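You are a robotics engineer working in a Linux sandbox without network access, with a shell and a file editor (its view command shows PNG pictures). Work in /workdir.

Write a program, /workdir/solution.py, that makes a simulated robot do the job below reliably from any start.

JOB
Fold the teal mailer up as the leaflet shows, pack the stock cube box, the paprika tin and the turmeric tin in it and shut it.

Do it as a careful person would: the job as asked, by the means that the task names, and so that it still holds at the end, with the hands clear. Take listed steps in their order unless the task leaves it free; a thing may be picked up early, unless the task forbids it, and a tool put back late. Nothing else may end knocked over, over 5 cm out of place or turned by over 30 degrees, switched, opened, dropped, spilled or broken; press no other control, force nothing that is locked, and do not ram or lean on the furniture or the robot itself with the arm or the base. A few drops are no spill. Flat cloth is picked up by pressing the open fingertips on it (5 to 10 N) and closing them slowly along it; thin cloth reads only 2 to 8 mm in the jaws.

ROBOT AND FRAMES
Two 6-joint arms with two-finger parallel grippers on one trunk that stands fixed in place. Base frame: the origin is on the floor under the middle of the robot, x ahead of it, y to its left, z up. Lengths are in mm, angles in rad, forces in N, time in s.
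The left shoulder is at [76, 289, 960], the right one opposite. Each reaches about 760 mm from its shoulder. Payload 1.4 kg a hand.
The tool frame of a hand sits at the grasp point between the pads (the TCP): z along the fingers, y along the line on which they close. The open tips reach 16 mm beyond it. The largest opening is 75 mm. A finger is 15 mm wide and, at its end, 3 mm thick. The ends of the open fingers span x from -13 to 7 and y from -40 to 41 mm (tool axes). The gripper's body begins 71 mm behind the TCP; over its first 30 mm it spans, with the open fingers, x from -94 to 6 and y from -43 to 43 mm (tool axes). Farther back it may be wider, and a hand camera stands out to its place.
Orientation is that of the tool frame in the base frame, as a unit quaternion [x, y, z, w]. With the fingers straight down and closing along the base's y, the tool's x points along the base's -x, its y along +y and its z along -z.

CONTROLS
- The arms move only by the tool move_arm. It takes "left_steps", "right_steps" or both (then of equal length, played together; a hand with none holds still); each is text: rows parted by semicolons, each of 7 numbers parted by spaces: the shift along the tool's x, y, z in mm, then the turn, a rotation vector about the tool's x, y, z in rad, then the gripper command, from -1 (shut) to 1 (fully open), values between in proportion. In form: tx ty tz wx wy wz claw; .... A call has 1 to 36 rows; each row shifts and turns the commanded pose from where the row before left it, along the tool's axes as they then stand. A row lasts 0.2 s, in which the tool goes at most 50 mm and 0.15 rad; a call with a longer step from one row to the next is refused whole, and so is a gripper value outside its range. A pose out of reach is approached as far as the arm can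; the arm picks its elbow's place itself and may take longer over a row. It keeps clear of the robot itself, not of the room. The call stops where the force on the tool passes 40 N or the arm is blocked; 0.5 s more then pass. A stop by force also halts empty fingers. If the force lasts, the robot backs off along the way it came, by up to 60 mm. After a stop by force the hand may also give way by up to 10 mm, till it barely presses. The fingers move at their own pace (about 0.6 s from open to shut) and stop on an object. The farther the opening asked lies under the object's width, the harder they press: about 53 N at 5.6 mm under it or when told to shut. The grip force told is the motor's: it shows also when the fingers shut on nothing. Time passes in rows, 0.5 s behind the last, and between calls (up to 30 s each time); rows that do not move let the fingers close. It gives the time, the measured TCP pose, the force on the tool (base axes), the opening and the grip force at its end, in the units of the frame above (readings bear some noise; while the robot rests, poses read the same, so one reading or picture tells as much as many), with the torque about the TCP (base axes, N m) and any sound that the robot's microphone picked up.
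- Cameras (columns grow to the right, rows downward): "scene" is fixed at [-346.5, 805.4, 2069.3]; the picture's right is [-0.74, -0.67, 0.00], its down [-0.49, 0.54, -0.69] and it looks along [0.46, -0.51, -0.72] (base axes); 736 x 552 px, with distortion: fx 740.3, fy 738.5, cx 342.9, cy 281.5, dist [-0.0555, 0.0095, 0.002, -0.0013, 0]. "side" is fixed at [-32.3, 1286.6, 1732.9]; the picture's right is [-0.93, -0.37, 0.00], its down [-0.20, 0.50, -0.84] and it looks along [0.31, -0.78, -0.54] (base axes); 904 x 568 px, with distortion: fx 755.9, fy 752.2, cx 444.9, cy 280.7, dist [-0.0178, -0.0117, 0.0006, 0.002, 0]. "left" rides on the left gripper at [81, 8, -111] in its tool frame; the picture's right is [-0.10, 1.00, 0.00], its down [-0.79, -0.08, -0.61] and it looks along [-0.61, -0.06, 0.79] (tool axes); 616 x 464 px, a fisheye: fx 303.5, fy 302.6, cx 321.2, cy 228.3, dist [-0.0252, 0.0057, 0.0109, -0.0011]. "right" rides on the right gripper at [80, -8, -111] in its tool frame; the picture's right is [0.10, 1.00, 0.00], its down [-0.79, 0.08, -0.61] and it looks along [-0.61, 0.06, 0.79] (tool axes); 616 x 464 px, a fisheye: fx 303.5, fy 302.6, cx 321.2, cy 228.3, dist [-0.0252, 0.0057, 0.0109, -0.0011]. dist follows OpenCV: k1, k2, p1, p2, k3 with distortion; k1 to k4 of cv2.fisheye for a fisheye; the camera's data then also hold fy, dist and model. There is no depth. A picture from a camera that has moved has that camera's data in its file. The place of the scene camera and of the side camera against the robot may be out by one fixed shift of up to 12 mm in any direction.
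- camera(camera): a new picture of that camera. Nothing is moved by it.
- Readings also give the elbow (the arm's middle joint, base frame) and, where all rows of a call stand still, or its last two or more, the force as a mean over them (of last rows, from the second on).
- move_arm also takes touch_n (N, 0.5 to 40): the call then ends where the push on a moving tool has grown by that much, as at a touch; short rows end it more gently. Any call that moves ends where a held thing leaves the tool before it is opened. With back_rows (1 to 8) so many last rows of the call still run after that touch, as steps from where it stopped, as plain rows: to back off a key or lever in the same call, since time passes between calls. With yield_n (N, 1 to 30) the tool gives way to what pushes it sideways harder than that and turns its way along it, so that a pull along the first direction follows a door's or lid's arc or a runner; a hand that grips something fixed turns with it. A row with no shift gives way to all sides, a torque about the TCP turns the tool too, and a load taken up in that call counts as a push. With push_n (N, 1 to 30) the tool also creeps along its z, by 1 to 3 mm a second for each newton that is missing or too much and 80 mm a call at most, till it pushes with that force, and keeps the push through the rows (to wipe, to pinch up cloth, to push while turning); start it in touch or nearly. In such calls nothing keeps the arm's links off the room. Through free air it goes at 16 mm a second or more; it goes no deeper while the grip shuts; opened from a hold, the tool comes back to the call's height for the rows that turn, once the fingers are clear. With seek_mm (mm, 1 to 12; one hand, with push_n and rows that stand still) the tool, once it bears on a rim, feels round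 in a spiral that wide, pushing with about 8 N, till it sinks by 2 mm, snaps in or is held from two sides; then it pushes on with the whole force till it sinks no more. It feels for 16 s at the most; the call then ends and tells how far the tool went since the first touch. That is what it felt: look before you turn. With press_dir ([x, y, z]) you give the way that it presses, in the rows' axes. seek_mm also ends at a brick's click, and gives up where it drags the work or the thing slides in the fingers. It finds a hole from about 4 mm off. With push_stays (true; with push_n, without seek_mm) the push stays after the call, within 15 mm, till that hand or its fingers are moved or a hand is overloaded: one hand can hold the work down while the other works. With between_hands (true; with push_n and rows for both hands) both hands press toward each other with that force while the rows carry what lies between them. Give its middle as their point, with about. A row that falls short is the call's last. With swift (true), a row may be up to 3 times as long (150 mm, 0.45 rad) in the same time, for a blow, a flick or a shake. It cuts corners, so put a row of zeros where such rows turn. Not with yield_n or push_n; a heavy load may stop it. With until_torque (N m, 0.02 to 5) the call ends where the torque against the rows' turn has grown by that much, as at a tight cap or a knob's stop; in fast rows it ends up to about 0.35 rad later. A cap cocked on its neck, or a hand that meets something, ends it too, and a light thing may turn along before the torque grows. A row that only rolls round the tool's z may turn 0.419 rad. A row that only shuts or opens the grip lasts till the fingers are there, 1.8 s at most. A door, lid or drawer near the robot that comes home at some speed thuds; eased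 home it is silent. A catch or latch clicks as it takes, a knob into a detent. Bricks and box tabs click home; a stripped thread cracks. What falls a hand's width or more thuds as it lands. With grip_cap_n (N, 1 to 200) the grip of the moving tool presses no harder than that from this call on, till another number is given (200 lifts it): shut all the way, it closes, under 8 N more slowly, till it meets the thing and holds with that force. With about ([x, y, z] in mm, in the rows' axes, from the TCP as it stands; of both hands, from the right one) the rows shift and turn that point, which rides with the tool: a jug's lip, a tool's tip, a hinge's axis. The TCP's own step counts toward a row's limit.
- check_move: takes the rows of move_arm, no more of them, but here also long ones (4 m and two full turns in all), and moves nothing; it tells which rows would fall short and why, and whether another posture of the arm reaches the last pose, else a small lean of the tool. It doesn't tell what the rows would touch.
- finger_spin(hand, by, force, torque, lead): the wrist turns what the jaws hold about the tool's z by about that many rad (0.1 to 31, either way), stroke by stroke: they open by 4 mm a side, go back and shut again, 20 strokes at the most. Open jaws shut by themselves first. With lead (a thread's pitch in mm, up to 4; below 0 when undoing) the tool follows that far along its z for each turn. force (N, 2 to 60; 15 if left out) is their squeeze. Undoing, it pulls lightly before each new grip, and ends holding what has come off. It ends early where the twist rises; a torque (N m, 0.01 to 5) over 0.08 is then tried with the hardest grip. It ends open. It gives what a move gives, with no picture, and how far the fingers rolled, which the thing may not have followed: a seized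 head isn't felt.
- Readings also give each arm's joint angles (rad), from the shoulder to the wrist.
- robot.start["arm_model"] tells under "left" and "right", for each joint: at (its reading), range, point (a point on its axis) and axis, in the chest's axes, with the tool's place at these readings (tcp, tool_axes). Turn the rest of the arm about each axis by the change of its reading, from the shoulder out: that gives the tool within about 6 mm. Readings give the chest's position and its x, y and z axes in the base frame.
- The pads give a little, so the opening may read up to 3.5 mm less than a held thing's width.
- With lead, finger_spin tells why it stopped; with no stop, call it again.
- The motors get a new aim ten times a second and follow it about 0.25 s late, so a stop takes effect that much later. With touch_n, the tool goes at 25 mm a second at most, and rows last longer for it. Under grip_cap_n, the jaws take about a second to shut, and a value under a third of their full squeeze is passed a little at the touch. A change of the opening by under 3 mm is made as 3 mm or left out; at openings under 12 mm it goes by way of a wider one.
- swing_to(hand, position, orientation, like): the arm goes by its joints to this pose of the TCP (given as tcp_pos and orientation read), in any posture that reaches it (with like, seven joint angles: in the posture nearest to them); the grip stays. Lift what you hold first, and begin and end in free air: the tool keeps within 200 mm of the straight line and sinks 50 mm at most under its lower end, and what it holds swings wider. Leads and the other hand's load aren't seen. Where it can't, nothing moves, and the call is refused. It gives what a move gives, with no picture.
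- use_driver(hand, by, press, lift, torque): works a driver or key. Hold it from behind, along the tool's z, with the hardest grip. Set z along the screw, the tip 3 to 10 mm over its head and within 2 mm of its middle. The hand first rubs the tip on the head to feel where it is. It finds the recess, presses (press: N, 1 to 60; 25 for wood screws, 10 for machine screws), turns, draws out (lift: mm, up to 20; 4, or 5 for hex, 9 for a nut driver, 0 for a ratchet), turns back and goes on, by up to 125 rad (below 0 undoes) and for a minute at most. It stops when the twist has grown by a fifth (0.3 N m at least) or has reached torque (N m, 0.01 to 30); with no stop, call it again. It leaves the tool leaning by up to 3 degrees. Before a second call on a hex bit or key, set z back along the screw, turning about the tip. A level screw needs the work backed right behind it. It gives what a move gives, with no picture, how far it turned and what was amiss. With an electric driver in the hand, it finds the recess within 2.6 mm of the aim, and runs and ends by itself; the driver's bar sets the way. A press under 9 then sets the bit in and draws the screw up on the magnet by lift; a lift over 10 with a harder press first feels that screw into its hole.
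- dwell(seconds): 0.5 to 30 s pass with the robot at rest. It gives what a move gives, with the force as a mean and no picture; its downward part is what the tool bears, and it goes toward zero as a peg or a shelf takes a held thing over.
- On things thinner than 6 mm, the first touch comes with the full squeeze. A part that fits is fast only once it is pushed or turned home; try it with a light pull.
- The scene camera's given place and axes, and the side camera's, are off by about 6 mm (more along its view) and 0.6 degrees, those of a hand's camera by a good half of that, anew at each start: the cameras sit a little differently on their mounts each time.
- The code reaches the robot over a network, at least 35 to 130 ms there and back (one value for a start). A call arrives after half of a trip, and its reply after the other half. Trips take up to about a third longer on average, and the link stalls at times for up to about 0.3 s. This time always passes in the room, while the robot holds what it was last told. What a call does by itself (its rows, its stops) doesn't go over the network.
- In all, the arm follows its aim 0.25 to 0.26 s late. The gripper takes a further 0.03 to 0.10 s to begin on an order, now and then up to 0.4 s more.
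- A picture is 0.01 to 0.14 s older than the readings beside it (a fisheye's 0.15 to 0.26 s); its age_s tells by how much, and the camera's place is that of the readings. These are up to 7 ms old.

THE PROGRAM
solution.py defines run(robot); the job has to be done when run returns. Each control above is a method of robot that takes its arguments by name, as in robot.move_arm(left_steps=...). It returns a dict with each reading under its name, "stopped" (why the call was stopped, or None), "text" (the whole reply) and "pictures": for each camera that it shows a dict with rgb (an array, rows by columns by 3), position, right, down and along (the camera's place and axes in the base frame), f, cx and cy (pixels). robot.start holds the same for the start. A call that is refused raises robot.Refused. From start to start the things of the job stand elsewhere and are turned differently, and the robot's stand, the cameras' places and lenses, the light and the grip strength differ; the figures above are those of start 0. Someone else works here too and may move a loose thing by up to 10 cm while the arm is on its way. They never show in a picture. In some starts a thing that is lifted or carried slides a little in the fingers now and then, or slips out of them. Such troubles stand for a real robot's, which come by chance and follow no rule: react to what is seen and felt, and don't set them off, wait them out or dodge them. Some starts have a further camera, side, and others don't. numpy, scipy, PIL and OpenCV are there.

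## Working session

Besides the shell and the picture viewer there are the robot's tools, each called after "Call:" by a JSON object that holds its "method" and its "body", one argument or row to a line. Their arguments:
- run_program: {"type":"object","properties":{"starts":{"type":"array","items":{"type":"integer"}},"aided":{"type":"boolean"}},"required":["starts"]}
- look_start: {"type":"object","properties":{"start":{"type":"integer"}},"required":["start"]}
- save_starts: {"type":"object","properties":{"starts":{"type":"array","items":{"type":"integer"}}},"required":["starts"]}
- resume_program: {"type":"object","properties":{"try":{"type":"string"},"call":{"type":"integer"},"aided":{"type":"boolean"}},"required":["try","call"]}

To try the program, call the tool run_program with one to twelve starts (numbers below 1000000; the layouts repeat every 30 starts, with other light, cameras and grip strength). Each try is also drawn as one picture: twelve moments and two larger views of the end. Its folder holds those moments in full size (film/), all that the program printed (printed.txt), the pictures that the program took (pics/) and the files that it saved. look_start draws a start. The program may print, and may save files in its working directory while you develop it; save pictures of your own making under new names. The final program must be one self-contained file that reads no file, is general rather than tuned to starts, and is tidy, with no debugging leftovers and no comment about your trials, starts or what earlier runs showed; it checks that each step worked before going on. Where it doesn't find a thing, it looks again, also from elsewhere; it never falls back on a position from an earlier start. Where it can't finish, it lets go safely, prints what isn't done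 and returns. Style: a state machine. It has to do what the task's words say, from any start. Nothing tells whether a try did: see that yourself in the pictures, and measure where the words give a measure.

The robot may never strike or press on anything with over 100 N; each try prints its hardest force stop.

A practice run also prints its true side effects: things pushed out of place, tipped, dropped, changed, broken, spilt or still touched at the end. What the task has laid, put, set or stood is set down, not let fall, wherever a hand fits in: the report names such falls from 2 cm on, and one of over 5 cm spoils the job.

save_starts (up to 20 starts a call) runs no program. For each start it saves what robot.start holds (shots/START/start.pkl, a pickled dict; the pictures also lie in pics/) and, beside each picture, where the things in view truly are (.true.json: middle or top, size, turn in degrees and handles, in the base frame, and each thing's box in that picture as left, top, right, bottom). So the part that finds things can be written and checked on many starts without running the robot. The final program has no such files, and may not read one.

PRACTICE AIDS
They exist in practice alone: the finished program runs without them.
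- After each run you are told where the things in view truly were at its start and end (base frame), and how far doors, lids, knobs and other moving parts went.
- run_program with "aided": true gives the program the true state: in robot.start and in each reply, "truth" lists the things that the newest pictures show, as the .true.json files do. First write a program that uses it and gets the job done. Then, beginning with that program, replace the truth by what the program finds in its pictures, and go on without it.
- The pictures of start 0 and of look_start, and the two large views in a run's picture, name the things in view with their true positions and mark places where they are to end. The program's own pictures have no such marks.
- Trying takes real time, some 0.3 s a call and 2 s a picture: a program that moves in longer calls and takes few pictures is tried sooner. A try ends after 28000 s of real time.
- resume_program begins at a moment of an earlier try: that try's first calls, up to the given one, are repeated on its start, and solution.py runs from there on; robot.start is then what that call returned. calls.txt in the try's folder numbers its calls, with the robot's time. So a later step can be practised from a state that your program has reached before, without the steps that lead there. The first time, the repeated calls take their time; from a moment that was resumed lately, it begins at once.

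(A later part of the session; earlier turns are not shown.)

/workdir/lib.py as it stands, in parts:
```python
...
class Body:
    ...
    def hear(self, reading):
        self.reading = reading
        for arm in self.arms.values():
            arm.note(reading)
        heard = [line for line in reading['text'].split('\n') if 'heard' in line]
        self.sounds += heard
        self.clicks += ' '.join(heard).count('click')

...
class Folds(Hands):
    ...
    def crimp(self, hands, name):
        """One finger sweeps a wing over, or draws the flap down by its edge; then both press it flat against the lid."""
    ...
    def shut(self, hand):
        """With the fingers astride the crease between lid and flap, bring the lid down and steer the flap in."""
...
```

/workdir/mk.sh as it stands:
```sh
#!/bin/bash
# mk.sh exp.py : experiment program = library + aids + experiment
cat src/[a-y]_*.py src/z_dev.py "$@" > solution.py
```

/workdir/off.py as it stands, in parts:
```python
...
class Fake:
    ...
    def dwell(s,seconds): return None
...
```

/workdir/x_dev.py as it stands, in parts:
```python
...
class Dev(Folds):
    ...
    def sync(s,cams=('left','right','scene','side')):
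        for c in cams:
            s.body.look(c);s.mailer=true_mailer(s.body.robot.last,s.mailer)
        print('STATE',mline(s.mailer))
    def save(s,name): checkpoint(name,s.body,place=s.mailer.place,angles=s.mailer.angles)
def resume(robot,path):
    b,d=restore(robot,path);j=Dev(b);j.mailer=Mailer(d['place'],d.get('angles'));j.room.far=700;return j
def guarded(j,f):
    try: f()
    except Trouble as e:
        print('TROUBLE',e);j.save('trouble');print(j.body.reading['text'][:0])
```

```bash
cd /workdir && cat src/h_folds.py
```

```text
# ---------------------------------------------------------------- the folds

def springs_to(angle):
    """Where a crease comes to rest after it has been held at an angle."""
    return max(0.0, 0.62 * angle - 6)


def resists(mailer, name, length, start):
    """Torque in N mm with which a crease of some length, at rest at a start angle, pushes back."""
    return length * np.clip(0.06 * (mailer.angles[name] - start), 0.0, 1.6)


def holder(hand, heading, back, out, spread=(35, 15, 15)):
    s = SIDE[hand]
    return dict(zip(('hold heading', 'hold back', 'hold left'), zip((s * heading, back, s * out), spread)))


class Folds(Hands):

    def pinch_up(self, hands, name, spots, length, top, seconds, press=18, squeeze=10):
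        """Kink a flat panel up: one fingertip pins the card behind its crease, the other pad lifts its edge."""
        m = self.mailer
        out, wide = m.way(*PANELS[name][1][:3, 0]), min(75.0, length + 19)

        def build(spot, way, tilt):
            def placed(behind, angle, gap=0.0):
                dx = length * cosd(angle) + 1.5 * sind(angle) + behind + gap
                dy = length * sind(angle) - 1.5 * cosd(angle) - 1.5 - (angle == 0)
                width, lifted = np.hypot(dx, dy), angle > 0
                y, z = way * (out * dx + UP * dy) / width, (out * dy - UP * dx) / width
                R = np.c_[np.cross(y, z), y, z] @ ry(-tilt)
                corner = vec(6 if tilt > 0 else -5, -way * (width / 2 + 3 * lifted), 16)
                return Step(pose(R, m.spot('floor', *spot, 3.0) - (behind + 3 * lifted) * out - R @ corner), -press * UP,
                            width - 3 * (gap == 0), -way * width * (0.5 if lifted else 0.05))
            seat = placed(wide - length - 5.5, 0, 5.5)
            seat.speed, room = 15, wide - length - 10
            lift = [placed(room * (1 - top * t / 50), top * t) for t in (0.25, 0.5, 0.75, 1)]
            lower = placed(room * (1 - top / 50), 0.45 * top).changed(force=6 * UP)
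            for step in lift + [lower]:
                step.width = length - 12
            return [Step(shifted(seat.T, mm * UP), width=wide) for mm in (40, 4)] + [seat], placed(room, 0), lift, lower
        plans, flat, kinked = [], m.bent({}, (name,)), m.bent({name: top}, (name,))
        for hand, spot, way, tilt in product(hands, spots, (-1, 1), (0, -10, 10, -20, 20, -30, 30)):
            down, _, lift, _ = build(spot, way, tilt)
            moments = [(flat, {hand: down[0]}), (flat, {hand: down[2]}), (kinked, {hand: Step(lift[-1].T, width=length + 6)})]
            margin = self.room.margins(moments).min()
            plans.append((min(margin, 7) - abs(tilt) / 8 - 0.005 * len(plans), hand, (spot, way, tilt), moments))
        margin, hand, p, self.moments = max(plans)
        self.note(f'pinch {name} {hand} {p} {margin:.1f}')
        if self.body.robot is None:
            return
        down, pinch, lift, lower = build(*p)
        self.travel(hand, down[0].T, wide)
        self.go({hand: down[1:]}, speed=60)
        self.go({hand: [pinch] * 4}, grip_cap_n=15)
        self.note(f'shut w{self.body[hand].width:.1f} F{self.body[hand].force}')
        self.go({hand: lift}, spin=0.4, grip_cap_n=squeeze)
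        self.note(f'lifted w{self.body[hand].width:.1f} F{self.body[hand].force}')
        if self.body[hand].width > length - 9:
            self.body.hear(self.body.robot.dwell(seconds=seconds))
        self.note(f'held w{self.body[hand].width:.1f}')
        self.go({hand: lower}, spin=0.5)
        loose = Step(lower.T, lower.push[:3], min(75.0, self.body[hand].width + 3), lower.push[3])
        self.go({hand: [loose, loose, Step(shifted(lower.T, 6 * UP), speed=100), Step(shifted(lower.T, 40 * UP), width=75.0)]},
                grip_cap_n=GRIP)
        self.mailer = m.bent({name: 0.55 * top - 6})
        return hand

    def drag(self, goal, press=5):
        """Slide the mailer to another place with the shut tips of both hands on its floor."""
        m, way = self.mailer, goal - self.mailer.place
        count = int(max(np.linalg.norm(way[:2]) / 30, abs(way[2]) / 10)) + 2
        stops = [Mailer(m.place + way * t, m.angles) for t in np.linspace(0, 1, count)]

        def steps(p, stop, force=0.0):
            return {hand: Step(touching(attitude(stops[count // 2], s * p[hand + ' heading'], p[hand + ' back'], s * p[hand + ' out']),
                                        stop.spot('floor', p[hand + ' u'], s * p[hand + ' v'], 3.0), -UP), force - press * UP, 0.0)
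                    for hand, s in SIDE.items()}
        free = {f'{hand} {name}': value for hand in SIDE for name, value in
                (('heading', (-60, 35)), ('back', (-8, 12)), ('out', (20, 12)), ('u', (-5, 15)), ('v', (68, 7)))}
        p, margin = self.room.best(lambda p: [(stop, steps(p, stop)) for stop in (m, stops[count // 2], stops[-1])], free)
        self.note(f'plan drag {margin:.1f} ' + ' '.join(f'{k}={v:.0f}' for k, v in p.items()))
        if self.body.robot is None:
            return
        path = [steps(p, stop) for stop in stops]
        for hand, step in path[0].items():
            self.travel(hand, shifted(drawn_back(step.T, 40), 8 * UP), 0.0)
        self.go({hand: [Step(shifted(step.T, 4 * UP), speed=70), Step(step.T, step.push[:3], speed=25)] for hand, step in path[0].items()})
        arms = self.body.arms
        start = {hand: path[0][hand].tip(arms[hand].now) for hand in SIDE}
        pull = {hand: 0.4 * press * capped(path[-1][hand].tip() - path[0][hand].tip(), 10) / 10 for hand in SIDE}
        for steps in path[1:] + path[-1:] * 2:
            self.go({hand: steps[hand].changed(force=pull[hand]) for hand in SIDE}, speed=45)
            lag = {hand: (steps[hand].tip() - path[0][hand].tip() + start[hand] - steps[hand].tip(arms[hand].now)) * LEVEL for hand in SIDE}
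            self.note(f'lag {lag}')
            pull = {hand: capped(pull[hand] + 0.12 * lag[hand], press) for hand in SIDE}
        ends = {hand: shifted(path[-1][hand].T, -lag[hand]) for hand in SIDE}
        self.go({hand: [Step(T, -press * UP), Step(shifted(T, 5 * UP)), Step(shifted(drawn_back(T, 40), 8 * UP))] for hand, T in ends.items()})
        self.mailer = stops[-1]

    def kink(self, hands, name, top):
        """Give a flat wall a set: one hand pins it to the table, the other tips the mailer up by its lid."""
        m, found, rest = self.mailer, [], springs_to(top)
        tipped = [m.tipped(name, angle, angle) for angle in (*np.linspace(0, top, 4), (top + rest) / 2, rest)]
        level = m.bent({name: rest}, (name,))
        for hand in hands:
            s = SIDE[hand]

            def build(p):
                u, v = (-75, s * p['along']) if name == 'front' else (-p['along'], s * 120)
                T = touching(attitude(m, s * p['heading'], p['back'], s * p['out']), m.spot('floor', u, v, 3.0), -UP)
                down = [Step(shifted(drawn_back(T, 50), 8 * UP), width=0.0), Step(shifted(T, 4 * UP), width=0.0, speed=70),
                        Step(T, -HOLDING * UP, width=0.0, speed=25)]
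                return [(mailer, {hand: down[k]}) for mailer, k in ((m, 0), (tipped[-1], 0), (level, 0), (m, 1), (tipped[2], 2), (tipped[3], 2))]
            p, margin = self.room.best(build, {'along': (55, 15) if name == 'front' else (10, 10), 'heading': (-80 if name == 'front' else 0, 30),
                                               'back': (-15, 12), 'out': (45, 8)})
            found.append((margin, hand, build(p), p))
        margin, hand, moments, p = max(found)
        self.note(f'plan pin {hand} {margin:.1f} {np.round(list(p.values()))}')
        clear, near, pin = (moments[k][1][hand] for k in (0, 3, 4))
        other, (above, *held, down, away) = self.grips([OTHER[hand]], tipped + [level], {hand: pin})
        self.travel(hand, clear.T, 0.0)
        self.take(other, above, held[0])
        self.go({hand: [near, pin]})
        for T in held[1:4]:
            self.go({other: T, hand: pin}, speed=80, spin=0.35)
            self.note(f'tipped F{self.body[hand].force}')
        self.body.hear(self.body.robot.dwell(seconds=5))
        self.note('held')
        self.go({other: held[4:], hand: pin}, speed=80, spin=0.35)
        self.go({hand: [near, clear]})
        self.note('free')
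        self.go({other: down}, speed=80, spin=0.35)
        self.release(other, down, away)
        self.mailer = level.bent({})

    def press_front(self, top):
        """Get the fingers under the front wall and bend it far over, so that it stays upright."""
        m, start, low = self.mailer, self.mailer.angles['front'], top < 110

        def way(hand):
            s = SIDE[hand]

            def build(p):
                first = attitude(m, p['heading'], p['back'], p['left'])
                last = attitude(m, p['heading'], p['end back'], p['end left'])

                def placed(angle, off=0.0):
                    bent = m.bent({'front': angle}, ('front',) * bool(angle < 70))
                    reach, normal = np.interp(angle, (35, 70, 110, 158), (39, 47, 48, 50)), bent.inward('front')
                    T = touching(between(first, last, (angle - 55) / 60), bent.spot('front', -59 - reach, p['v']), normal)
                    T = shifted(beneath(T, bent, 'front') if angle < 70 else T, -off * normal)
                    push = resists(bent, 'front', 190, start - 5) / 48 * normal
                    push = np.interp(angle, (125, 140, 155), (np.linalg.norm(push), 11, 17)) * unit(normal - np.interp(angle, (100, 135), (0, 0.4)) * UP)
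                    return bent, Step(shifted(T, max(0, TABLE + 4 - lowest(T, 0.0)) * UP), (off == 0) * push, 0.0)
                bent, near = placed(start, 12)
                ahead = np.interp(start, (30, 60), (22, 0))
                inward = [(bent, Step(shifted(near.T, m.way(*by)), width=0.0)) for by in ((-15 - ahead, 0, 35), (-6 - ahead, 0, 2), (-6, 0, 0))]
                bearing = [placed(angle) for angle in np.linspace(start, top, int((top - start) / 15) + 2)]
                rest = springs_to(top)
                outward = [(bent, step.changed(force=-0.7 * step.push[:3])) for bent, step in bearing[-2::-1] if bent.angles['front'] > rest]
                bent, clear = placed(rest, 14)
                outward += [(bent, clear), (bent, Step(shifted(clear.T, m.way(-12, 10 * s, 40)), width=0.0))]
                return self.holding(p, p['hold u'], p['v'] - s * p['apart']), inward, bearing, [], outward
            return hand, build, {'heading': (-70 * s, 25), 'back': (-47, 4), 'left': (25 * s, 12), 'end back': (-35, 10),
                                 'end left': (42 * s, 10), 'v': (0, 20), 'hold u': (-22 if low else 14, 4), 'apart': (25, 9),
                                 **holder(OTHER[hand], -88, -5, 48, (15, 8, 8))}
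        self.fold([way('left'), way('right')], 1 if low else 8)

    def raise_back(self, hands, top=160):
        m, start = self.mailer, self.mailer.angles['back']

        def way(hand):
            s, wing = SIDE[hand], f'{hand} wing'
            soft = (wing, f'{hand} back ear')

            def build(p):
                def lying(lean, skew):
                    return m.frame[:3, :3] @ rz(-s * skew) @ rx(-s * lean) @ rz(s * p['roll']) @ DOWN
                low, flat, last = lying(p['low lean'], p['skew']), lying(p['lean'], p['skew']), lying(p['end lean'], p['end skew'])
                inward, bearing = [], []
                for v, w, speed in ((175, 45, None), (148, 7, None), (148, -3, 12), (146, 2, 20), (135, 2, 25), (124, 2, 25)):
                    T = touching(low, carry(m.frame, (174, s * v, w)), -UP)
                    inward.append((m.bent({}, soft), Step(T, width=0.0, speed=speed)))
                for v, push in ((104, 2), (86, 3.5)):
                    T = touching(low, carry(m.frame, (174, s * v, 2.5)), -UP)
                    bearing.append((m.bent({}, soft + ('lid', 'flap')), Step(T, m.way(0, -push * s, 0), 0.0)))
                for angle, r, v in ((10, 114, 82), (24, 112, 80), (39, 108, 78), (55, 102, 74), (71, 92, 68),
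                                    (86, 78, 66), (102, 66, 66), (115, 57, 66), (126, 52, 66)):
                    bent = m.bent({'back': angle, wing: 30, 'lid': 0.1 * max(0, r - 58)}, soft + ('lid',) * (r > 58))
                    name = 'lid' if r > 58 else 'back'
                    R = between(low, flat, angle / 20) if angle < 80 else between(flat, last, (angle - 80) / 50)
                    T = touching(R, bent.spot(name, 59 + r, s * v), bent.inward(name))
                    push = resists(bent, 'back', 190, -6) / r * bent.inward('back') + m.way(0, -2 * s * (angle < 75), 0)
                    bearing.append((bent, Step(T, push, 0.0)))
                alone = []
                for angle in np.linspace(127, top, 4):
                    bent = m.bent({'back': angle, wing: 30}, soft)
                    T = touching(last, bent.spot('back', 59 + 51, s * 66), bent.inward('back'))
                    alone.append((bent, Step(T, m.way(-1, 0, np.interp(angle, (127, 140, top), (-7, -11, -16))), 0.0)))
                if start > 40:
                    bearing = [(bent, step) for bent, step in bearing if bent.angles['back'] > max(start - 8, 50)]
                    near = shifted(bearing[0][1].T, -20 * bearing[0][0].inward('back'))
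                    inward = [(m, Step(T, width=0.0)) for T in (drawn_back(near, 100), near)]
                rest = m.bent({'back': springs_to(top)}, soft)
                outward = [(bent, Step(step.T, 0.3 * step.push[:3], 0.0)) for bent, step in bearing[-2::-1]
                           if bent.angles['back'] > rest.angles['back']]
                clear = touching(flat, rest.spot('back', 59 + 80, s * 70, -14), rest.inward('back'))
                outward += [(rest, Step(clear, width=0.0)), (rest, Step(drawn_back(clear, 100), width=0.0))]
                return self.holding(p, p['hold u'], s * (66 - p['apart'])), inward, bearing, alone, outward
            return hand, build, {'low lean': (54, 3), 'lean': (70, 2), 'skew': (-16, 4), 'roll': (-2, 4), 'end lean': (48, 8),
                                 'end skew': (14, 8), 'hold u': (4, 5), 'apart': (25, 12), **holder(OTHER[hand], -96, -47, 13, (12, 5, 10))}
        self.fold([way(hand) for hand in hands], 8)

    def turn_ear(self, side, end, top=138):
        m, name, s = self.mailer, f'{side} {end} ear', SIDE[side]
        e, start = 1 if end == 'back' else -1, m.angles[name]

        def build(p):
            def lying(lean, skew):
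                return m.frame[:3, :3] @ rz(-s * e * skew) @ rx(-s * lean) @ rz(s * p['roll']) @ DOWN
            first, last = lying(p['lean'], p['skew']), lying(p['end lean'], p['end skew'])

            def placed(angle, off=0.0):
                bent = m.bent({name: angle}, (name,))
                point = bent.spot(name, e * (59 + np.interp(angle, (80, top), (p['height'], 14))), s * (95 + 42), -off)
                T = touching(between(first, last, angle / top), point, bent.inward(name))
                return bent, Step(T, (off == 0) * resists(bent, name, 55, start - 10) / 42 * bent.inward(name), 0.0)
            bearing = [placed(angle) for angle in np.linspace(start, top, int((top - start) / 20) + 2)]
            near = placed(start, 12)[1]
            inward = [(m, Step(drawn_back(near.T, 60), width=0.0)), (m, near)]
            outward = [placed(angle, 3) for angle in np.linspace(top - 10, springs_to(top), 3)] + [placed(springs_to(top), 15)]
            outward.append((outward[-1][0], Step(drawn_back(outward[-1][1].T, 60), width=0.0)))
            return self.holding(p, p['hold u'], -s * p['apart']), inward, bearing, [], outward
        self.fold([(side, build, {'lean': (48, 12), 'skew': (15 - 11 * e, 15), 'roll': (20, 25), 'end lean': (48 + 7 * e, 15),
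                                  'end skew': (-12 - 19 * e, 20), 'height': (24, 3), 'hold u': (0, 10), 'apart': (35, 15),
                                  **holder(OTHER[side], -70, -11, 22)})], 6)

    def roll_side(self, side):
        m, s = self.mailer, SIDE[side]
        outer, top, inner = (f'{side} {part}' for part in ('outer', 'top', 'inner'))
        soft = (outer, top, inner, f'{side} front ear', f'{side} back ear')
        kink = m.angles[top] + m.angles[inner]

        def shaped(up, over):
            strip = np.clip(over - 22, 0.3 * over, 79)
            return m.bent({outer: up, top: strip, inner: over - strip}, soft)

        def build(p):
            def lying(lean, tilt):
                return m.frame[:3, :3] @ rx(-s * lean) @ ry(tilt) @ DOWN
            low, u, inward, bearing = lying(p['lean'], p['low tilt']), p['u'], [], []
            first = m.angles[outer] + 2
            for up in np.linspace(first, 88, int((88 - first) / 15) + 2):
                bent = shaped(up, kink + np.interp(up, (first, first + 15, 88), (0, 6, 18)))
                R = between(lying(40, p['tilt']), low, np.interp(up, (40, 88), (1, 0)))
                T = touching(R, bent.spot(inner, u, s * (163.2 + 38)), bent.inward(inner))
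                bearing.append((bent, Step(beneath(T, bent, inner), min(2.5, 1 + (up - first) / 15) * bent.inward(inner), 0.0)))
            T = shifted(bearing[0][1].T, -8 * m.inward(inner))
            T = shifted(T, max(0, TABLE + 5 - lowest(T, 0.0)) * UP)
            inward = [(m.bent({}, soft), Step(shifted(T, m.way(0, s * v, w)), width=0.0)) for v, w in ((45, 40), (30, 0), (0, 0))]
            for over, lean, r, gap in ((kink + 20, 38, 38, 12), (62, 30, 38, 8), (80, 22, 36, 6), (98, 15, 34, 4), (116, 8, 34, 3),
                                       (134, 3, 36, 2), (150, 0, 38, 1), (166, 0, 38, 0), (180, 0, 38, 0)):
                bent, R = shaped(90, over), lying(lean, p['tilt'])
                point = bent.spot(inner, u, s * (163.2 + r))
                width = min(75, (99.7 + gap - (point - m.frame[:3, 3]) @ m.way(0, s, 0)) / cosd(lean))
                T = touching(R, point, bent.inward(inner), width, -s)
                down = np.interp(over, (50, 110, 150, 170), (2, 4, 2, 0))
                bearing.append((bent, Step(T, m.way(0, -2.5 * s * (over < 100), -down), width, -s * width / 2)))
            done = shaped(90, 180)
            T = pose(R, done.spot('floor', u, s * 95, 23)) @ pose(p=-TIP)
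            if kink > 160:
                inward, bearing = [(done, Step(drawn_back(T, mm), width=40.0)) for mm in (60, 0)], []
            bearing.append((done, Step(T, width=0.0)))
            snapped = about(T @ pose(p=TIP - (0, 0, 26)), m.way(s, 0, 0), 22) @ T
            outward = [(done, Step(T, width=26.0))] * 3 + [(done, Step(drawn_back(T, 70), width=26.0))]
            return self.holding(p, p['hold u'], -s * p['apart']), inward, bearing, [], outward, [(done, Step(snapped, width=10.0))]
        self.fold([(side, build, {'lean': (48, 6), 'low tilt': (-8, 15), 'tilt': (-22, 10), 'u': (0, 6), 'hold u': (0, 10),
                                  'apart': (35, 15), **holder(OTHER[side], -60, -13, 28)})], self.snap)

    def snap(self, hand, hold):
        """Squeeze the rolled wall and rock its top inward till its tabs click home. Gives where the fingertips held it."""
        arm, clicks, axis = self.body[hand], self.body.clicks, self.mailer.way(SIDE[hand], 0, 0)
        for _ in range(3):
            T = arm.now
            self.go({hand: [Step(T, width=0.0)] * 3, OTHER[hand]: hold})
            self.note(f'squeezed w{arm.width:.1f}')
            if arm.width < 12:
                break
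        for angle in (7, 13, 19, 25):
            rocked = about(T @ pose(p=TIP - (0, 0, 26)), axis, angle) @ T
            self.go({hand: [Step(rocked, -(4 + angle / 4) * UP)] * 2, OTHER[hand]: hold})
            self.note(f'rocked {angle} w{arm.width:.1f}')
            if self.body.clicks >= clicks + 2:
                break
        return carry(T, TIP)

    def twist(self, hands, name, top, lid=0.0):
        """Take a wing or the flap between the fingers and turn it about its crease, while the lid leans by some angle."""
        m, start, upright = self.mailer, self.mailer.angles[name], self.mailer.angles['lid']
        rest = start + np.sign(top - start) * springs_to(abs(top - start))
        back = upright + np.sign(lid) * springs_to(abs(lid))

        def way(hand, facing):
            s = SIDE[hand]

            def build(p):
                u, v = (265, s * p['along']) if name == 'flap' else (p['along'], s * 118)
                grip = pose(rz(s * p['lean']) @ np.array([[0, 0, -1], [-facing, 0, 0], [0, facing, 0]]), (u, v, 1.5))

                def placed(angle, leaning, width=0.0, away=0.0):
                    bent = m.bent({name: angle, 'lid': leaning}, (name,))
                    return bent, Step(drawn_back(bent.fold(name) @ grip, away), width=width)
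                inward = [placed(start, upright, 45.0, 50)] + [placed(start, upright, width) for width in (45.0, 15.0, 0.0)]
                bearing = [placed(start + (top - start) * t, upright + lid * t)
                           for t in np.linspace(0, 1, int(abs(top - start) / 22) + 2)]
                outward = [placed((top + rest) / 2, (upright + lid + back) / 2), placed(rest, back), placed(rest, back, 15.0),
                           placed(rest, back, 30.0), placed(rest, back, 30.0, 50)]
                return self.holding(p, p['hold u'], -s * p['apart']), inward, bearing, [], outward
            free = ({'lean': (42, 10), 'along': (70, 4), 'apart': (22, 12), **holder(OTHER[hand], 0, -31, 2)} if name == 'flap' else
                    {'lean': (45, 20), 'along': (190, 5), 'apart': (40, 12), **holder(OTHER[hand], -60, -13, 20)})
            return hand, build, {**free, 'hold u': (-3, 10)}
        self.fold([way(hand, facing * SIDE[hand]) for hand in hands for facing in (1, -1)], 5)

    def crimp(self, hands, name):
        """One finger sweeps a wing over, or draws the flap down by its edge; then both press it flat against the lid."""
        m, start, flap = self.mailer, self.mailer.angles[name], name == 'flap'

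        def way(hand):
            s = SIDE[hand]

            def build(p):
                def placed(angle, push=1, free=0.0):
                    bent = m.bent({name: angle, 'lid': m.angles['lid'] + np.interp(angle - start, (0, 20, 90), (0, 4, 2))}, (name, 'lid'))
                    torque, normal, ahead = push * resists(bent, name, 166 if flap else 103, start - 8), bent.inward(name), bent.inward('lid')
                    if flap:
                        r, over, lean = (np.interp(angle, (100, 115, 135, 160), row) for row in ((51, 51, 40, 34), (9, 3, 0, 0), (32, 24, 12, 0)))
                        gap, force = 1, torque / 42 * (normal + ahead * (max(0, -cosd(angle)) - 0.3 * sind(angle)))
                    else:
                        r, over, lean = np.interp(angle, (30, 80, 130), (41, 38, 34)), 0, np.interp(angle, (60, 150), (p['lean'], 0))
                        gap, force = np.interp(angle, (0, 60, 100, 130), (25, 12, 5, 0)), torque / 38 * (normal + ahead * max(0, -cosd(angle)))
                    step = astride(bent, name, r, s * p['along'], min(lean, 15) if free else lean, p['tilt'], -s if flap else s,
                                   gap + 2 * free, force, over)
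                    return bent, step.changed(free * ahead if over else -free * normal)
                bearing = [placed(angle) for angle in np.linspace(start, 170, int((170 - start) / (14 if flap else 20)) + 2)]
                bent, flat = bearing[-1]
                near, (rest, clear) = placed(start, 0, 10)[1], placed(103, 0, 10)
                inward = [(m, Step(drawn_back(near.T, 55), width=near.width)), (m.bent({}, (name,)), near)]
                outward = [placed(140, 0, 2), (rest, clear), (rest, Step(drawn_back(clear.T, 55), width=clear.width))]
                return self.holding(p, p['hold u'], -s * p['apart']), inward, bearing + [(bent, Step(flat.T, width=0.0))], [], outward
            free = {'tilt': (50, 10), 'along': (25, 15)} if flap else {'tilt': (47, 8), 'along': (-172, 3), 'lean': (10, 6)}
            return hand, build, {**free, 'hold u': (-4, 10), 'apart': (35, 12), **holder(OTHER[hand], 0, -33, 3)}
        self.fold([way(hand) for hand in hands], 8)

    def shut(self, hand):
        """With the fingers astride the crease between lid and flap, bring the lid down and steer the flap in."""
        m, s = self.mailer, SIDE[hand]
        lid, flap = m.angles['lid'], m.angles['flap']

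        def build(p):
            path = []
            for angle, fold, r, lean, gap, down in ((lid, flap, 38, 14, 14, 0), (lid + 3, flap + 8, 38, 14, 4, 2), (lid / 2 + 9, 118, 37, 17, 1, 4),
                                                    (18, 122, 35, 22, 0, 4), (32, 122, 32, 31, 0, 4), (45, 122, 30, 40, 0, 4),
                                                    (57, 120, 27, 49, 0, 4), (65, 116, 24, 56, 0, 4), (71, 112, 22, 62, 0, 4)):
                bent = m.bent({'lid': angle, 'flap': fold}, ('flap', 'lid'))
                path.append((bent, astride(bent, 'flap', r, s * p['along'], lean, p['tilt'], -s, gap, -down * UP)))
            near = path[0][1].changed(-8 * m.inward('flap'))
            inward = [(m, Step(drawn_back(near.T, 50), width=near.width)), (m, near)]
            R = path[-1][1].T[:3, :3]
            for angle, d, down in ((73, 64, 4), (80, 70, 5), (86, 76, 6), (90, 80, 8), (90, 80, 14)):
                bent = m.bent({'lid': angle, 'flap': 103}, ('flap', 'lid'))
                T = touching(R, bent.spot('lid', 117 + d, s * p['along']), bent.inward('lid'), 70.0, s)
                path.append((bent, Step(T, -down * UP, 70.0, s * 35)))
            return None, inward, path, [], [(bent, Step(shifted(T, mm * UP), width=70.0)) for mm in (10, 60)]
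        self.fold_alone([(hand, build, {'tilt': (30, 12), 'along': (5, 10)})], 4)
```

```bash
cd /workdir && cat src/z_dev.py x_dev.py x_cal.py e.py off.py
```

```text
# ---- development aids
import pickle, os, sys
np.set_printoptions(precision=1, suppress=True, linewidth=200)
SHORT={'front wall':'F','back wall':'B','left front ear':'eLF','right front ear':'eRF','left back ear':'eLB','right back ear':'eRB','left outer wall':'oL','right outer wall':'oR','left wall top':'tL','right wall top':'tR','left inner wall':'iL','right inner wall':'iR','lid':'lid','left lid wing':'wL','right lid wing':'wR','tuck flap':'flap'}
def truth(r):
    return {t['name'].replace('teal mailer ',''):t for t in r.get('truth') or []}
LAST={}
def tline(r):
    T=truth(r);m=T.get('teal mailer');s=''
    if m: s=f"M({m['centre'][0]:.0f},{m['centre'][1]:.0f},{m['centre'][2]:.0f},{m['yaw']+90:.0f},t{m['tilt']})"
    return s+' '+' '.join(f"{k}={T[n]['now']:.1f}" for n,k in SHORT.items() if n in T and abs(T[n]['now'])>=1.5)
class Counted:
    def __init__(s,robot,n=0): s._r=robot;s.n=n;s.start=robot.start;s.Refused=robot.Refused;s.last=robot.start
    def __getattr__(s,k):
        f=getattr(s._r,k)
        def g(**a):
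            s.n+=1;s.last=f(**a)
            if 'out of reach' in s.last['text']: print('SHORT',[l for l in s.last['text'].split(chr(10)) if 'out of reach' in l])
            LAST.update({n:t['now'] for n,t in truth(s.last).items() if 'now' in t});return s.last
        return g
def checkpoint(name,body,**more):
    r=body.robot;body.robot=None;rd=body.reading;body.reading=None
    pickle.dump(dict(n=r.n,arms={h:{k:v for k,v in a.__dict__.items() if k!='chain'} for h,a in body.arms.items()},**more),open(f'ck_{name}.pkl','wb'));body.robot=r;body.reading=rd
    print(f'CHECKPOINT {name} call {r.n}')
def restore(robot,path):
    d=pickle.load(open('/workdir/runs/'+path,'rb'));robot=Counted(robot,d['n'])
    if 'left_tcp_pos' not in robot.start: robot.start=robot.dwell(seconds=0.5)
    body=Body(robot)
    for h in SIDE: body[h].__dict__.update(d['arms'][h])
    for h in SIDE: body[h].push=np.r_[body[h].push,0][:4]
    return body,d
TN={'front':'front wall','back':'back wall','lid':'lid','flap':'tuck flap'}
for h_ in SIDE: TN.update({f'{h_} front ear':f'{h_} front ear',f'{h_} back ear':f'{h_} back ear',f'{h_} outer':f'{h_} outer wall',f'{h_} top':f'{h_} wall top',f'{h_} inner':f'{h_} inner wall',f'{h_} wing':f'{h_} lid wing'})
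def true_mailer(r,m):
    T=truth(r);A=dict(m.angles)
    for n,t in TN.items():
        if t in T: A[n]=T[t]['now']
        elif t in LAST: A[n]=LAST[t]
    if 'teal mailer' not in T: return Mailer(m.place,A)
    c=T['teal mailer'];pl=vec(*c['centre'][:2],(c['yaw']+180)%180-90);z=Mailer((0,0,0),A);P=[(0,0)];Q=[c['centre'][:2]]
    for n,t in TN.items():
        if t in T and n not in('lid','flap') and 'wing' not in n and all(TN[q] in T for q in TN if q in (PANELS[n][0],)):
            o=PANELS[n][1][:3,3].copy()
            if 'ear' in n: o[0]=np.sign(o[0])*89
            P.append(carry(z.fold(n),o)[:2]);Q.append(T[t]['pivot'][:2])
    P,Q=np.array(P),np.array(Q)
    x=least_squares(lambda x:np.r_[(P@rz(x[2])[:2,:2].T+x[:2]-Q).ravel(),x[2]-pl[2]],pl,loss='soft_l1').x
    return Mailer(x,A)
def mline(m): return f'({m.place[0]:.1f},{m.place[1]:.1f},{m.place[2]:.1f}) '+' '.join(f"{SHORT[TN[n]]}={a:.0f}" for n,a in m.angles.items() if abs(a)>.5)
def draw(moments,out,body=None):
    from PIL import Image,ImageDraw
    views=[np.array([[0,-1,0],[-1,0,0],[0,0,1.]]),np.array([[0,-1,0],[0,0,-1],[-1,0,0.]]),np.array([[-1,0,0],[0,0,-1],[0,1,0.]])]
    S=.62;W,H=400,290;im=Image.new('RGB',(W*3,H*len(moments)),'white');d=ImageDraw.Draw(im)
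    for i,(m,steps) in enumerate(moments):
        for j,V in enumerate(views):
            c=m.frame[:3,3]+(0,0,130 if j else 0);f=lambda P:((np.asarray(P)-c)@V.T)*S+(W*j+W/2,H*i+H/2+(30 if j else 0),0);polys=[]
            for n,(_,_,o) in PANELS.items(): polys.append((f(carry(m.fold(n),np.c_[o,o[:,0]*0+1.5])),(90,200,190)))
            for h,s in steps.items():
                col=(255,150,150) if h=='left' else (150,150,255);F=FINGER+(0,s.width/2,0)
                for X in(F,F*(1,-1,1),np.vstack([PALM,PALM*(1,-1,1)]),np.vstack([CAMERA,CAMERA*(1,-1,1)])):
                    P=f(carry(s.T,X));polys.append((P[ConvexHull(P[:,:2],qhull_options='QJ').vertices],col))
                ch=Chain(SIDE[h]);B=f(balls(ch,ch.solve(s.T),s.width))
                for p,r in zip(B[-11:],RADII[-11:]*S): d.ellipse([p[0]-r,p[1]-r,p[0]+r,p[1]+r],outline=col)
            for P,col in sorted(polys,key=lambda t:t[0][:,2].mean()): d.polygon([tuple(p[:2]) for p in P],fill=col,outline='black')
    im.save(out)
def explain(room,moments):
    N='joint trunk easel table card goods'.split()
    for i,(m,steps) in enumerate(moments):
        g=room.margins([(m,steps)]);names=[f'{h[0]}:{n}' for h in SIDE if h in steps for n in N]+['arms']
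        s=' '.join(f'{n}={v:.0f}' for n,v in zip(names,g) if v<8)
        if s: print('  ',i,s)
import re
class Dev(Folds):
    slow=False
    def note(s,tag):
        if s.body.robot is None: return print('  ',tag)
        t=tline(s.body.robot.last).split();old=getattr(s,'old',{});new={}
        for w in t:
            k=w.split('=')[0] if '=' in w else 'M';new[k]=w if k=='M' else f"{k}={float(w.split('=')[1]):.0f}"
        s.old={**old,**new};line=' '.join([tag,*[v for k,v in new.items() if old.get(k)!=v],(s.body.reading['stopped'] or '')[:60],*s.body.sounds])
        print(' ',re.sub(r' +',' ',re.sub(r'(\d)\.( |\])',r'\1\2',line)).replace('[ ','[').replace('-0 ','0 ').replace(',741,',',').replace(',t0)',')'));s.body.sounds.clear()
    def follow(s,hand,vias,width):
        Folds.follow(s,hand,vias,width)
        if s.slow: s.note(f'travel {hand} {[np.round(T[:3,3]) for T in vias]}'.replace('array',''))
    def play(s,hand,steps,speed):
        if not s.slow: s.go({hand:steps},speed=speed);return s.note('moved')
        for k,st in enumerate(steps):
            s.go({hand:[st]},speed=speed);a=s.body[hand];I=inverse(s.mailer.frame)
            s.note(f"{k} tip{carry(I,st.tip(a.now))} off{I[:3,:3]@(st.tip(a.now)-st.tip())} w{a.width:.0f} F{I[:3,:3]@a.force}")
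    def sync(s,cams=('left','right','scene','side')):
        for c in cams:
            s.body.look(c);s.mailer=true_mailer(s.body.robot.last,s.mailer)
        print('STATE',mline(s.mailer))
    def save(s,name): checkpoint(name,s.body,place=s.mailer.place,angles=s.mailer.angles)
def resume(robot,path):
    b,d=restore(robot,path);j=Dev(b);j.mailer=Mailer(d['place'],d.get('angles'));j.room.far=700;return j
def guarded(j,f):
    try: f()
    except Trouble as e:
        print('TROUBLE',e);j.save('trouble');print(j.body.reading['text'][:0])
PARK={h:pose(DOWN,[270,400*SIDE[h],950]) for h in SIDE}
def quick_cal(robot):
    robot=Counted(robot);b=Body(robot);m=truth(robot.start)['teal mailer'];place=vec(*m['centre'][:2],m['yaw']+90);rng=np.random.default_rng(1)
    b.move({'right':PARK['right']},speed=240,by_joints=True);shots=[];M=frame_of(place)
    for h in SIDE:
        n=0;ms=[];s=SIDE[h];C=[]
        while len(C)<8:
            R=rz(rng.uniform(-70,70)-s*10+(20 if s<0 else 0))@ry(rng.uniform(-40,15))@rx(rng.uniform(-25,25))@DOWN
            T=pose(R,M[:3,3]+[rng.uniform(-60,90),rng.uniform(-120,120),rng.uniform(70,130)])
            if leeway(b[h].joints_for(T))>.12: C.append(T)
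        while C:
            T=C.pop(np.argmin([np.abs(b[h].joints_for(T)-b[h].q).max() for T in C]))
            b.move({h:[T,T]},speed=200,spin=.7,by_joints=True);v=b.look(h)
            cam,w,n=camera_over_blank(v,inverse(M)@v.pose);x=find_mount(v,MOUNTS[h])
            if x is not None: ms.append(x)
            if n>60: shots.append((v,cam,w))
        b[h].mount=MOUNTS[h]@nudge(np.median(ms,0))
        b.move({h:PARK[h]},speed=240,by_joints=True)
    p,rms=calibrate(b,shots,place);print('place',place,p,'rms',rms,len(shots))
    for h in SIDE: print(h,b[h].errors/ERROR_SIZE)
    return b,p
def run(robot):
    j=resume(robot,'077_start11/ck_twist.pkl');j.slow=False
    def f():
        j.crimp(['left'],'flap');j.sync();j.save('flap')
        j.crimp(['left'],'left wing');j.sync();j.save('wl')
    guarded(j,f)
exec(open('lib.py').read());exec(open('src/z_dev.py').read());exec(open('x_dev.py').read())
import time
st=pickle.load(open('shots/11/start.pkl','rb'))
class R_: start=st
def offline(place,angles={},far=None):
    b=Body(R_);b.robot=None;j=Dev(b);j.mailer=Mailer(place).bent(angles);j.room.far=far or place[0]+300
    for h in SIDE: b[h].aim=b[h].chain.solve(pose(DOWN,(270,450*SIDE[h],950)));b[h].width=0
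    return j
def show(j,idx=None,out='/tmp/plan.png'):
    p,margin,M=j.plan;print({k:round(v) for k,v in p.items()},round(margin,1));explain(j.room,M)
    if idx: draw([M[i] for i in idx],out)
def show(j,idx=None,out='/tmp/plan.png'):
    M=j.moments;explain(j.room,M)
    if idx: draw([M[i] for i in idx],out)
def deep(j,op,seeds=3,tries=900):
    """search harder for each option of an op"""
    got=[];j.fold=lambda options,*a,**k:got.extend(options);op();del j.fold
    for hand,build,free in got:
        res=[]
        for seed in range(seeds):
            rng=np.random.default_rng(seed);f={k:(a+(rng.normal()*b*.8 if seed else 0),b*1.5) for k,(a,b) in free.items()}
            o=j.room.best;j.room.best=lambda b,f,o=o:o(b,f,tries);n=j.note;j.note=lambda t:res.append(t);j.plan([(hand,build,f)]);del j.room.best,j.note
            print(res[-1],flush=True)
class Fake:
    last={};n=0
    def dwell(s,seconds): return None
def fake(j):
    b=j.body;b.robot=Fake();b.hear=lambda r:None;b.reading={'stopped':None};j.quiet=True;b.rows=0
    for h in SIDE: a=b[h];a.q=a.aim.copy();a.sent=a.chain.forward(a.q)[0]
    def play(rows,**o):
        worst=99
        for i in range(len(next(iter(rows.values())))):
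            for h,path in rows.items():
                q,push,claw=path[i];a=b[h];a.sent=a.order(q,push);a.q=q+FLEX*a.torque;a.claw=claw;a.width=(claw+1)*37.5
            B=[j.room.standing(h)[1] for h in SIDE];worst=min(worst,gap_between(*B),*[gap_to_trunk(x)+4 for x in B]);b.rows+=1
        if worst<4: print('   GUARD',round(worst),list(rows))
        return True
    b.play=play;n=j.note;j.note=lambda t:print('  ',t) if t[:4] in('plan','pinc') else None
    return j
def cma(f,n,sigma=.6,evals=1500,seed=0,x0=None):
    rng=np.random.default_rng(seed);lam=4+int(3*np.log(n))+4;mu=lam//2;w=np.log(mu+.5)-np.log(np.arange(1,mu+1));w/=w.sum();me=1/(w**2).sum()
    cc=(4+me/n)/(n+4+2*me/n);cs=(me+2)/(n+me+5);c1=2/((n+1.3)**2+me);cm=min(1-c1,2*(me-2+1/me)/((n+2)**2+me));ds=1+cs
    x=np.zeros(n) if x0 is None else x0.copy();C=np.eye(n);pc=np.zeros(n);ps=np.zeros(n);best=(f(x),x)
    for g in range(evals//lam):
        D,B=np.linalg.eigh(C);D=np.sqrt(D);Z=rng.normal(size=(lam,n));Y=(Z*D)@B.T;F=[f(x+sigma*y) for y in Y];i=np.argsort(F)[:mu]
        if F[i[0]]<best[0]: best=(F[i[0]],x+sigma*Y[i[0]])
        y=w@Y[i];x=x+sigma*y;ps=(1-cs)*ps+np.sqrt(cs*(2-cs)*me)*(B@(w@Z[i]));pc=(1-cc)*pc+np.sqrt(cc*(2-cc)*me)*y
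        C=(1-c1-cm)*C+c1*np.outer(pc,pc)+cm*(Y[i].T*w)@Y[i];sigma*=np.exp(cs/ds*(np.linalg.norm(ps)/np.sqrt(n)-1))
    return best
def moments_of(hand,paths):
    down,inward,bearing,alone,outward,*more=paths;path=sum(more,inward+bearing)+outward
    if not down: return [(m,{hand:st}) for m,st in path]
    return [(m,{hand:st,OTHER[hand]:down[2*(0<k<len(path)-1)]}) for k,(m,st) in enumerate(path)]+[(m,{hand:st}) for m,st in alone]
def tune(op,angles,place,loose=(0,0,0),option=0,evals=1200,seed=0,start={},far=None,quiet=False,wide=1.5):
    j=offline(place,angles,far or 700);got=[];j.fold=j.fold_alone=lambda options,*a,**k:got.__setitem__(slice(None),options);op(j)
    free={k:(start.get(k,a),b*wide) for k,(a,b) in got[option][2].items()};u,sp=np.array(list(free.values()),float).T
    def M(x):
        j.mailer=Mailer(vec(*place)+x[-3:]*loose).bent(angles);op(j);hand,build,_=got[option];p=dict(zip(free,u+sp*x[:-3]));return moments_of(hand,build(p)),p
    def f(x):
        t=np.maximum(0,15-j.room.margins(M(x)[0]))/7;return (t**2).sum()/4+t.max()**3+.1*(x**2).sum()+(x**4).sum()/8
    c,x=cma(f,len(u)+3,evals=evals,seed=seed);j.moments,p=M(x);g=j.room.margins(j.moments)
    print(got[option][0],np.round(j.mailer.place),f'cost {c:.1f} margin {g.min():.1f}',{k:round(v) for k,v in p.items()},flush=True)
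    if not quiet:
        N='joint trunk easel table card goods'.split();worst={}
        for i,(m,steps) in enumerate(j.moments):
            for n,v in zip([f'{h[0]}:{n}' for h in SIDE if h in steps for n in N]+['arms'],j.room.margins([(m,steps)])):
                if v<worst.get(n,(10,))[0]: worst[n]=(v,i)
        print('    ',' '.join(f'{n}={v:.0f}@{i}' for n,(v,i) in worst.items()))
    return j
WALLS={'front':85,'back':86};EARS={**WALLS,**{f'{h} {e} ear':86 for h in SIDE for e in('front','back')}}
def rolled(h): return {h+' outer':90,h+' top':80,h+' inner':100,h+' front ear':90,h+' back ear':90}
BOX={'front':90,'back':89,**rolled('left'),**rolled('right')}
```

```bash
cd /workdir && cat > e.py <<'EOF'
def run(robot):
    j=resume(robot,'078_start11/ck_wl.pkl');j.slow=False
    def f():
        j.crimp(['left'],'flap');j.sync();j.save('flap')
        j.shut('left');j.sync();j.save('shut')
        j.body.hear(j.body.robot.dwell(seconds=5));j.sync()
    guarded(j,f)
EOF
./mk.sh x_dev.py e.py; cat src/[a-y]_*.py > lib.py
```

```text
(no output)
```

Call:
{"method": "resume_program", "body": {
  "try": "078_start11",
  "call": 568,
  "aided": true
}}

```text
start 11: the program ran to its end; ended at 1125 s after 22 calls; force stops 0; side effects: kit box is still touched; kit box lid is still touched; kit box flap is still touched; kit box left dust is still touched; picture: runs/079_start11/film.png
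truly, at the start (base frame, mm): teal mailer middle [364.0, 84.0, 741.0], turned -96.0 degrees; stock cube box middle [683.0, -249.0, 762.0], turned -71.0 degrees; teal mailer inside top [368.0, 84.0, 743.0], turned -96.0 degrees; paprika tin middle [603.0, -277.0, 762.0], turned -71.0 degrees; turmeric tin middle [523.0, -305.0, 762.0], turned -71.0 degrees; teal mailer front wall middle [277.0, 93.0, 741.0], turned to 0.0 degrees (shut 90.0, open 0.0); teal mailer right front ear middle [265.0, -27.0, 741.0], turned to -0.0 degrees (shut 90.0, open 0.0); teal mailer right outer wall middle [351.0, -43.0, 741.0], turned to -0.0 degrees (shut 90.0, open 0.0); teal mailer right wall top middle [347.0, -75.0, 741.0], turned to 0.0 degrees (shut 90.0, open 0.0); teal mailer right inner wall middle [344.0, -107.0, 741.0], turned to 0.0 degrees (shut 90.0, open 0.0); teal mailer left front ear middle [290.0, 214.0, 741.0], turned to -0.0 degrees (shut 90.0, open 0.0); teal mailer back wall middle [452.0, 75.0, 741.0], turned to -0.0 degrees (shut 90.0, open 0.0); teal mailer right back ear middle [437.0, -45.0, 741.0], turned to 0.0 degrees (shut 90.0, open 0.0); teal mailer left outer wall middle [377.0, 211.0, 741.0], turned to -0.0 degrees (shut 90.0, open 0.0); teal mailer left wall top middle [381.0, 243.0, 741.0], turned to 0.0 degrees (shut 90.0, open 0.0); teal mailer left back ear middle [463.0, 195.0, 741.0], turned to 0.0 degrees (shut 90.0, open 0.0)
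truly, at the end (base frame, mm): teal mailer middle [401.0, 29.0, 743.0], turned -92.0 degrees; stock cube box middle [683.0, -249.0, 762.0], turned -71.0 degrees; teal mailer inside top [405.0, 29.0, 745.0], turned -92.0 degrees; paprika tin middle [603.0, -277.0, 762.0], turned -71.0 degrees; turmeric tin middle [523.0, -305.0, 762.0], turned -71.0 degrees; teal mailer left lid wing middle [446.0, 109.0, 863.0], turned to 103.0 degrees (shut 90.0, open 0.0); teal mailer right inner wall middle [398.0, -63.0, 773.0], turned to 98.5 degrees (shut 90.0, open 0.0); teal mailer right outer wall middle [398.0, -70.0, 772.0], turned to 89.6 degrees (shut 90.0, open 0.0); teal mailer right front ear middle [365.0, -65.0, 770.0], turned to 89.5 degrees (shut 90.0, open 0.0); teal mailer lid middle [464.0, 26.0, 860.0], turned to -3.0 degrees (shut 90.0, open 0.0); teal mailer tuck flap middle [444.0, 26.0, 907.0], turned to 115.9 degrees (shut 90.0, open 0.0); teal mailer right wall top middle [397.0, -67.0, 801.0], turned to 80.7 degrees (shut 90.0, open 0.0); teal mailer front wall middle [342.0, 31.0, 771.0], turned to 90.1 degrees (shut 90.0, open 0.0); teal mailer back wall middle [460.0, 27.0, 773.0], turned to 88.7 degrees (shut 90.0, open 0.0); teal mailer left wall top middle [403.0, 124.0, 803.0], turned to 85.1 degrees (shut 90.0, open 0.0); teal mailer left inner wall middle [404.0, 120.0, 774.0], turned to 94.2 degrees (shut 90.0, open 0.0)
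truly, parts that move: teal mailer front wall turns from 90 (shut) to 0 (open) degrees: 0 at the start, 0 to 91.3 on the way, 90.1 at the end; teal mailer right front ear turns from 90 (shut) to 0 (open) degrees: -0 at the start, -0 to 89.5 on the way, 89.5 at the end; teal mailer right outer wall turns from 90 (shut) to 0 (open) degrees: -0 at the start, -0 to 89.6 on the way, 89.6 at the end; teal mailer right wall top turns from 90 (shut) to 0 (open) degrees: 0 at the start, 0 to 80.9 on the way, 80.7 at the end; teal mailer right inner wall turns from 90 (shut) to 0 (open) degrees: 0 at the start, 0 to 98.5 on the way, 98.5 at the end; teal mailer left front ear turns from 90 (shut) to 0 (open) degrees: -0 at the start, -0 to 89.5 on the way, 89.5 at the end; teal mailer back wall turns from 90 (shut) to 0 (open) degrees: -0 at the start, -0 to 91.3 on the way, 88.7 at the end; teal mailer right back ear turns from 90 (shut) to 0 (open) degrees: 0 at the start, 0 to 0 on the way, 0 at the end
  plan left -1.2 tilt=52 along=44 hold u=3 apart=42 hold heading=0 hold back=-45 hold left=5 M(396,13,-2) F=90 B=91 eLF=90 oR=90 tL=85 tR=81 iL=94 iR=98 wL=103 wR=103 
  1.0 lag[-2 -2 2] P[0 0 -2] H16 s1 w64/64 M(397,13,-2) F=91 lid=-2 flap=66 
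  2.0 lag[-7 -3 4] P[1 0 -4] H17 s1 w66/68 B=90 lid=-3 flap=81 
  3.0 lag[-7 -4 10] P[1 -1 -6] H17 s1 w67/69 lid=-4 flap=93 
  4.0 lag[-9 -4 11] P[0 -1 -6] H0 s0 w62/63 M(397,13,742,-2) lid=-5 flap=102 stopped in row 1 (left hand): the held thing left the tool; 
  5.0 lag[-8 -4 16] P[-2 -1 -6] H1 s4 w49/50 M(393,14,743,-2,t2) F=90 B=89 lid=-8 flap=116 stopped in row 6 (left hand): the held thing left the tool; 
  6.0 lag[1 0 16] P[-3 -2 -5] H19 s5 w48/36 M(392,14,-2) oL=90 lid=-7 
  7.0 lag[10 2 19] P[-2 -1 -2] H18 s5 w48/26 B=90 lid=-4 
  7.3 lag[12 -1 19] P[0 -1 1] H15 s5 w48/23 lid=-3 
  7.8 lag[15 -1 18] P[1 -1 3] H15 s6 w48/19 M(393,15,742,-2,t1) lid=-2 
  8.0 lag[16 -1 17] P[3 -1 4] H16 s8 w47/17 M(395,18,743,-2,t1) 
  8.2 lag[16 -1 17] P[4 -1 4] H13 s12 w47/16 M(396,22,743,-1,t1) B=89 
  8.4 lag[16 -1 16] P[5 -1 4] H14 s17 w47/14 M(399,26,743,-1,t1) 
  8.6 lag[17 -2 15] P[5 -1 4] H15 s19 w47/13 M(400,28,743,-2,t1) lid=-3 
  8.8 lag[18 -2 15] P[5 -1 4] H15 s20 w47/11 M(400,29,743,-2,t1) 
  9.0 lag[18 -2 15] P[3 -1 5] H15 s20 w47/10 M(401,29,743,-2,t1) 
  9.2 lag[19 -2 15] P[4 -1 5] H15 s20 w47/8 
  held 
TROUBLE the left hand cannot reach [444.  85. 918.]
CHECKPOINT trouble call 590
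```

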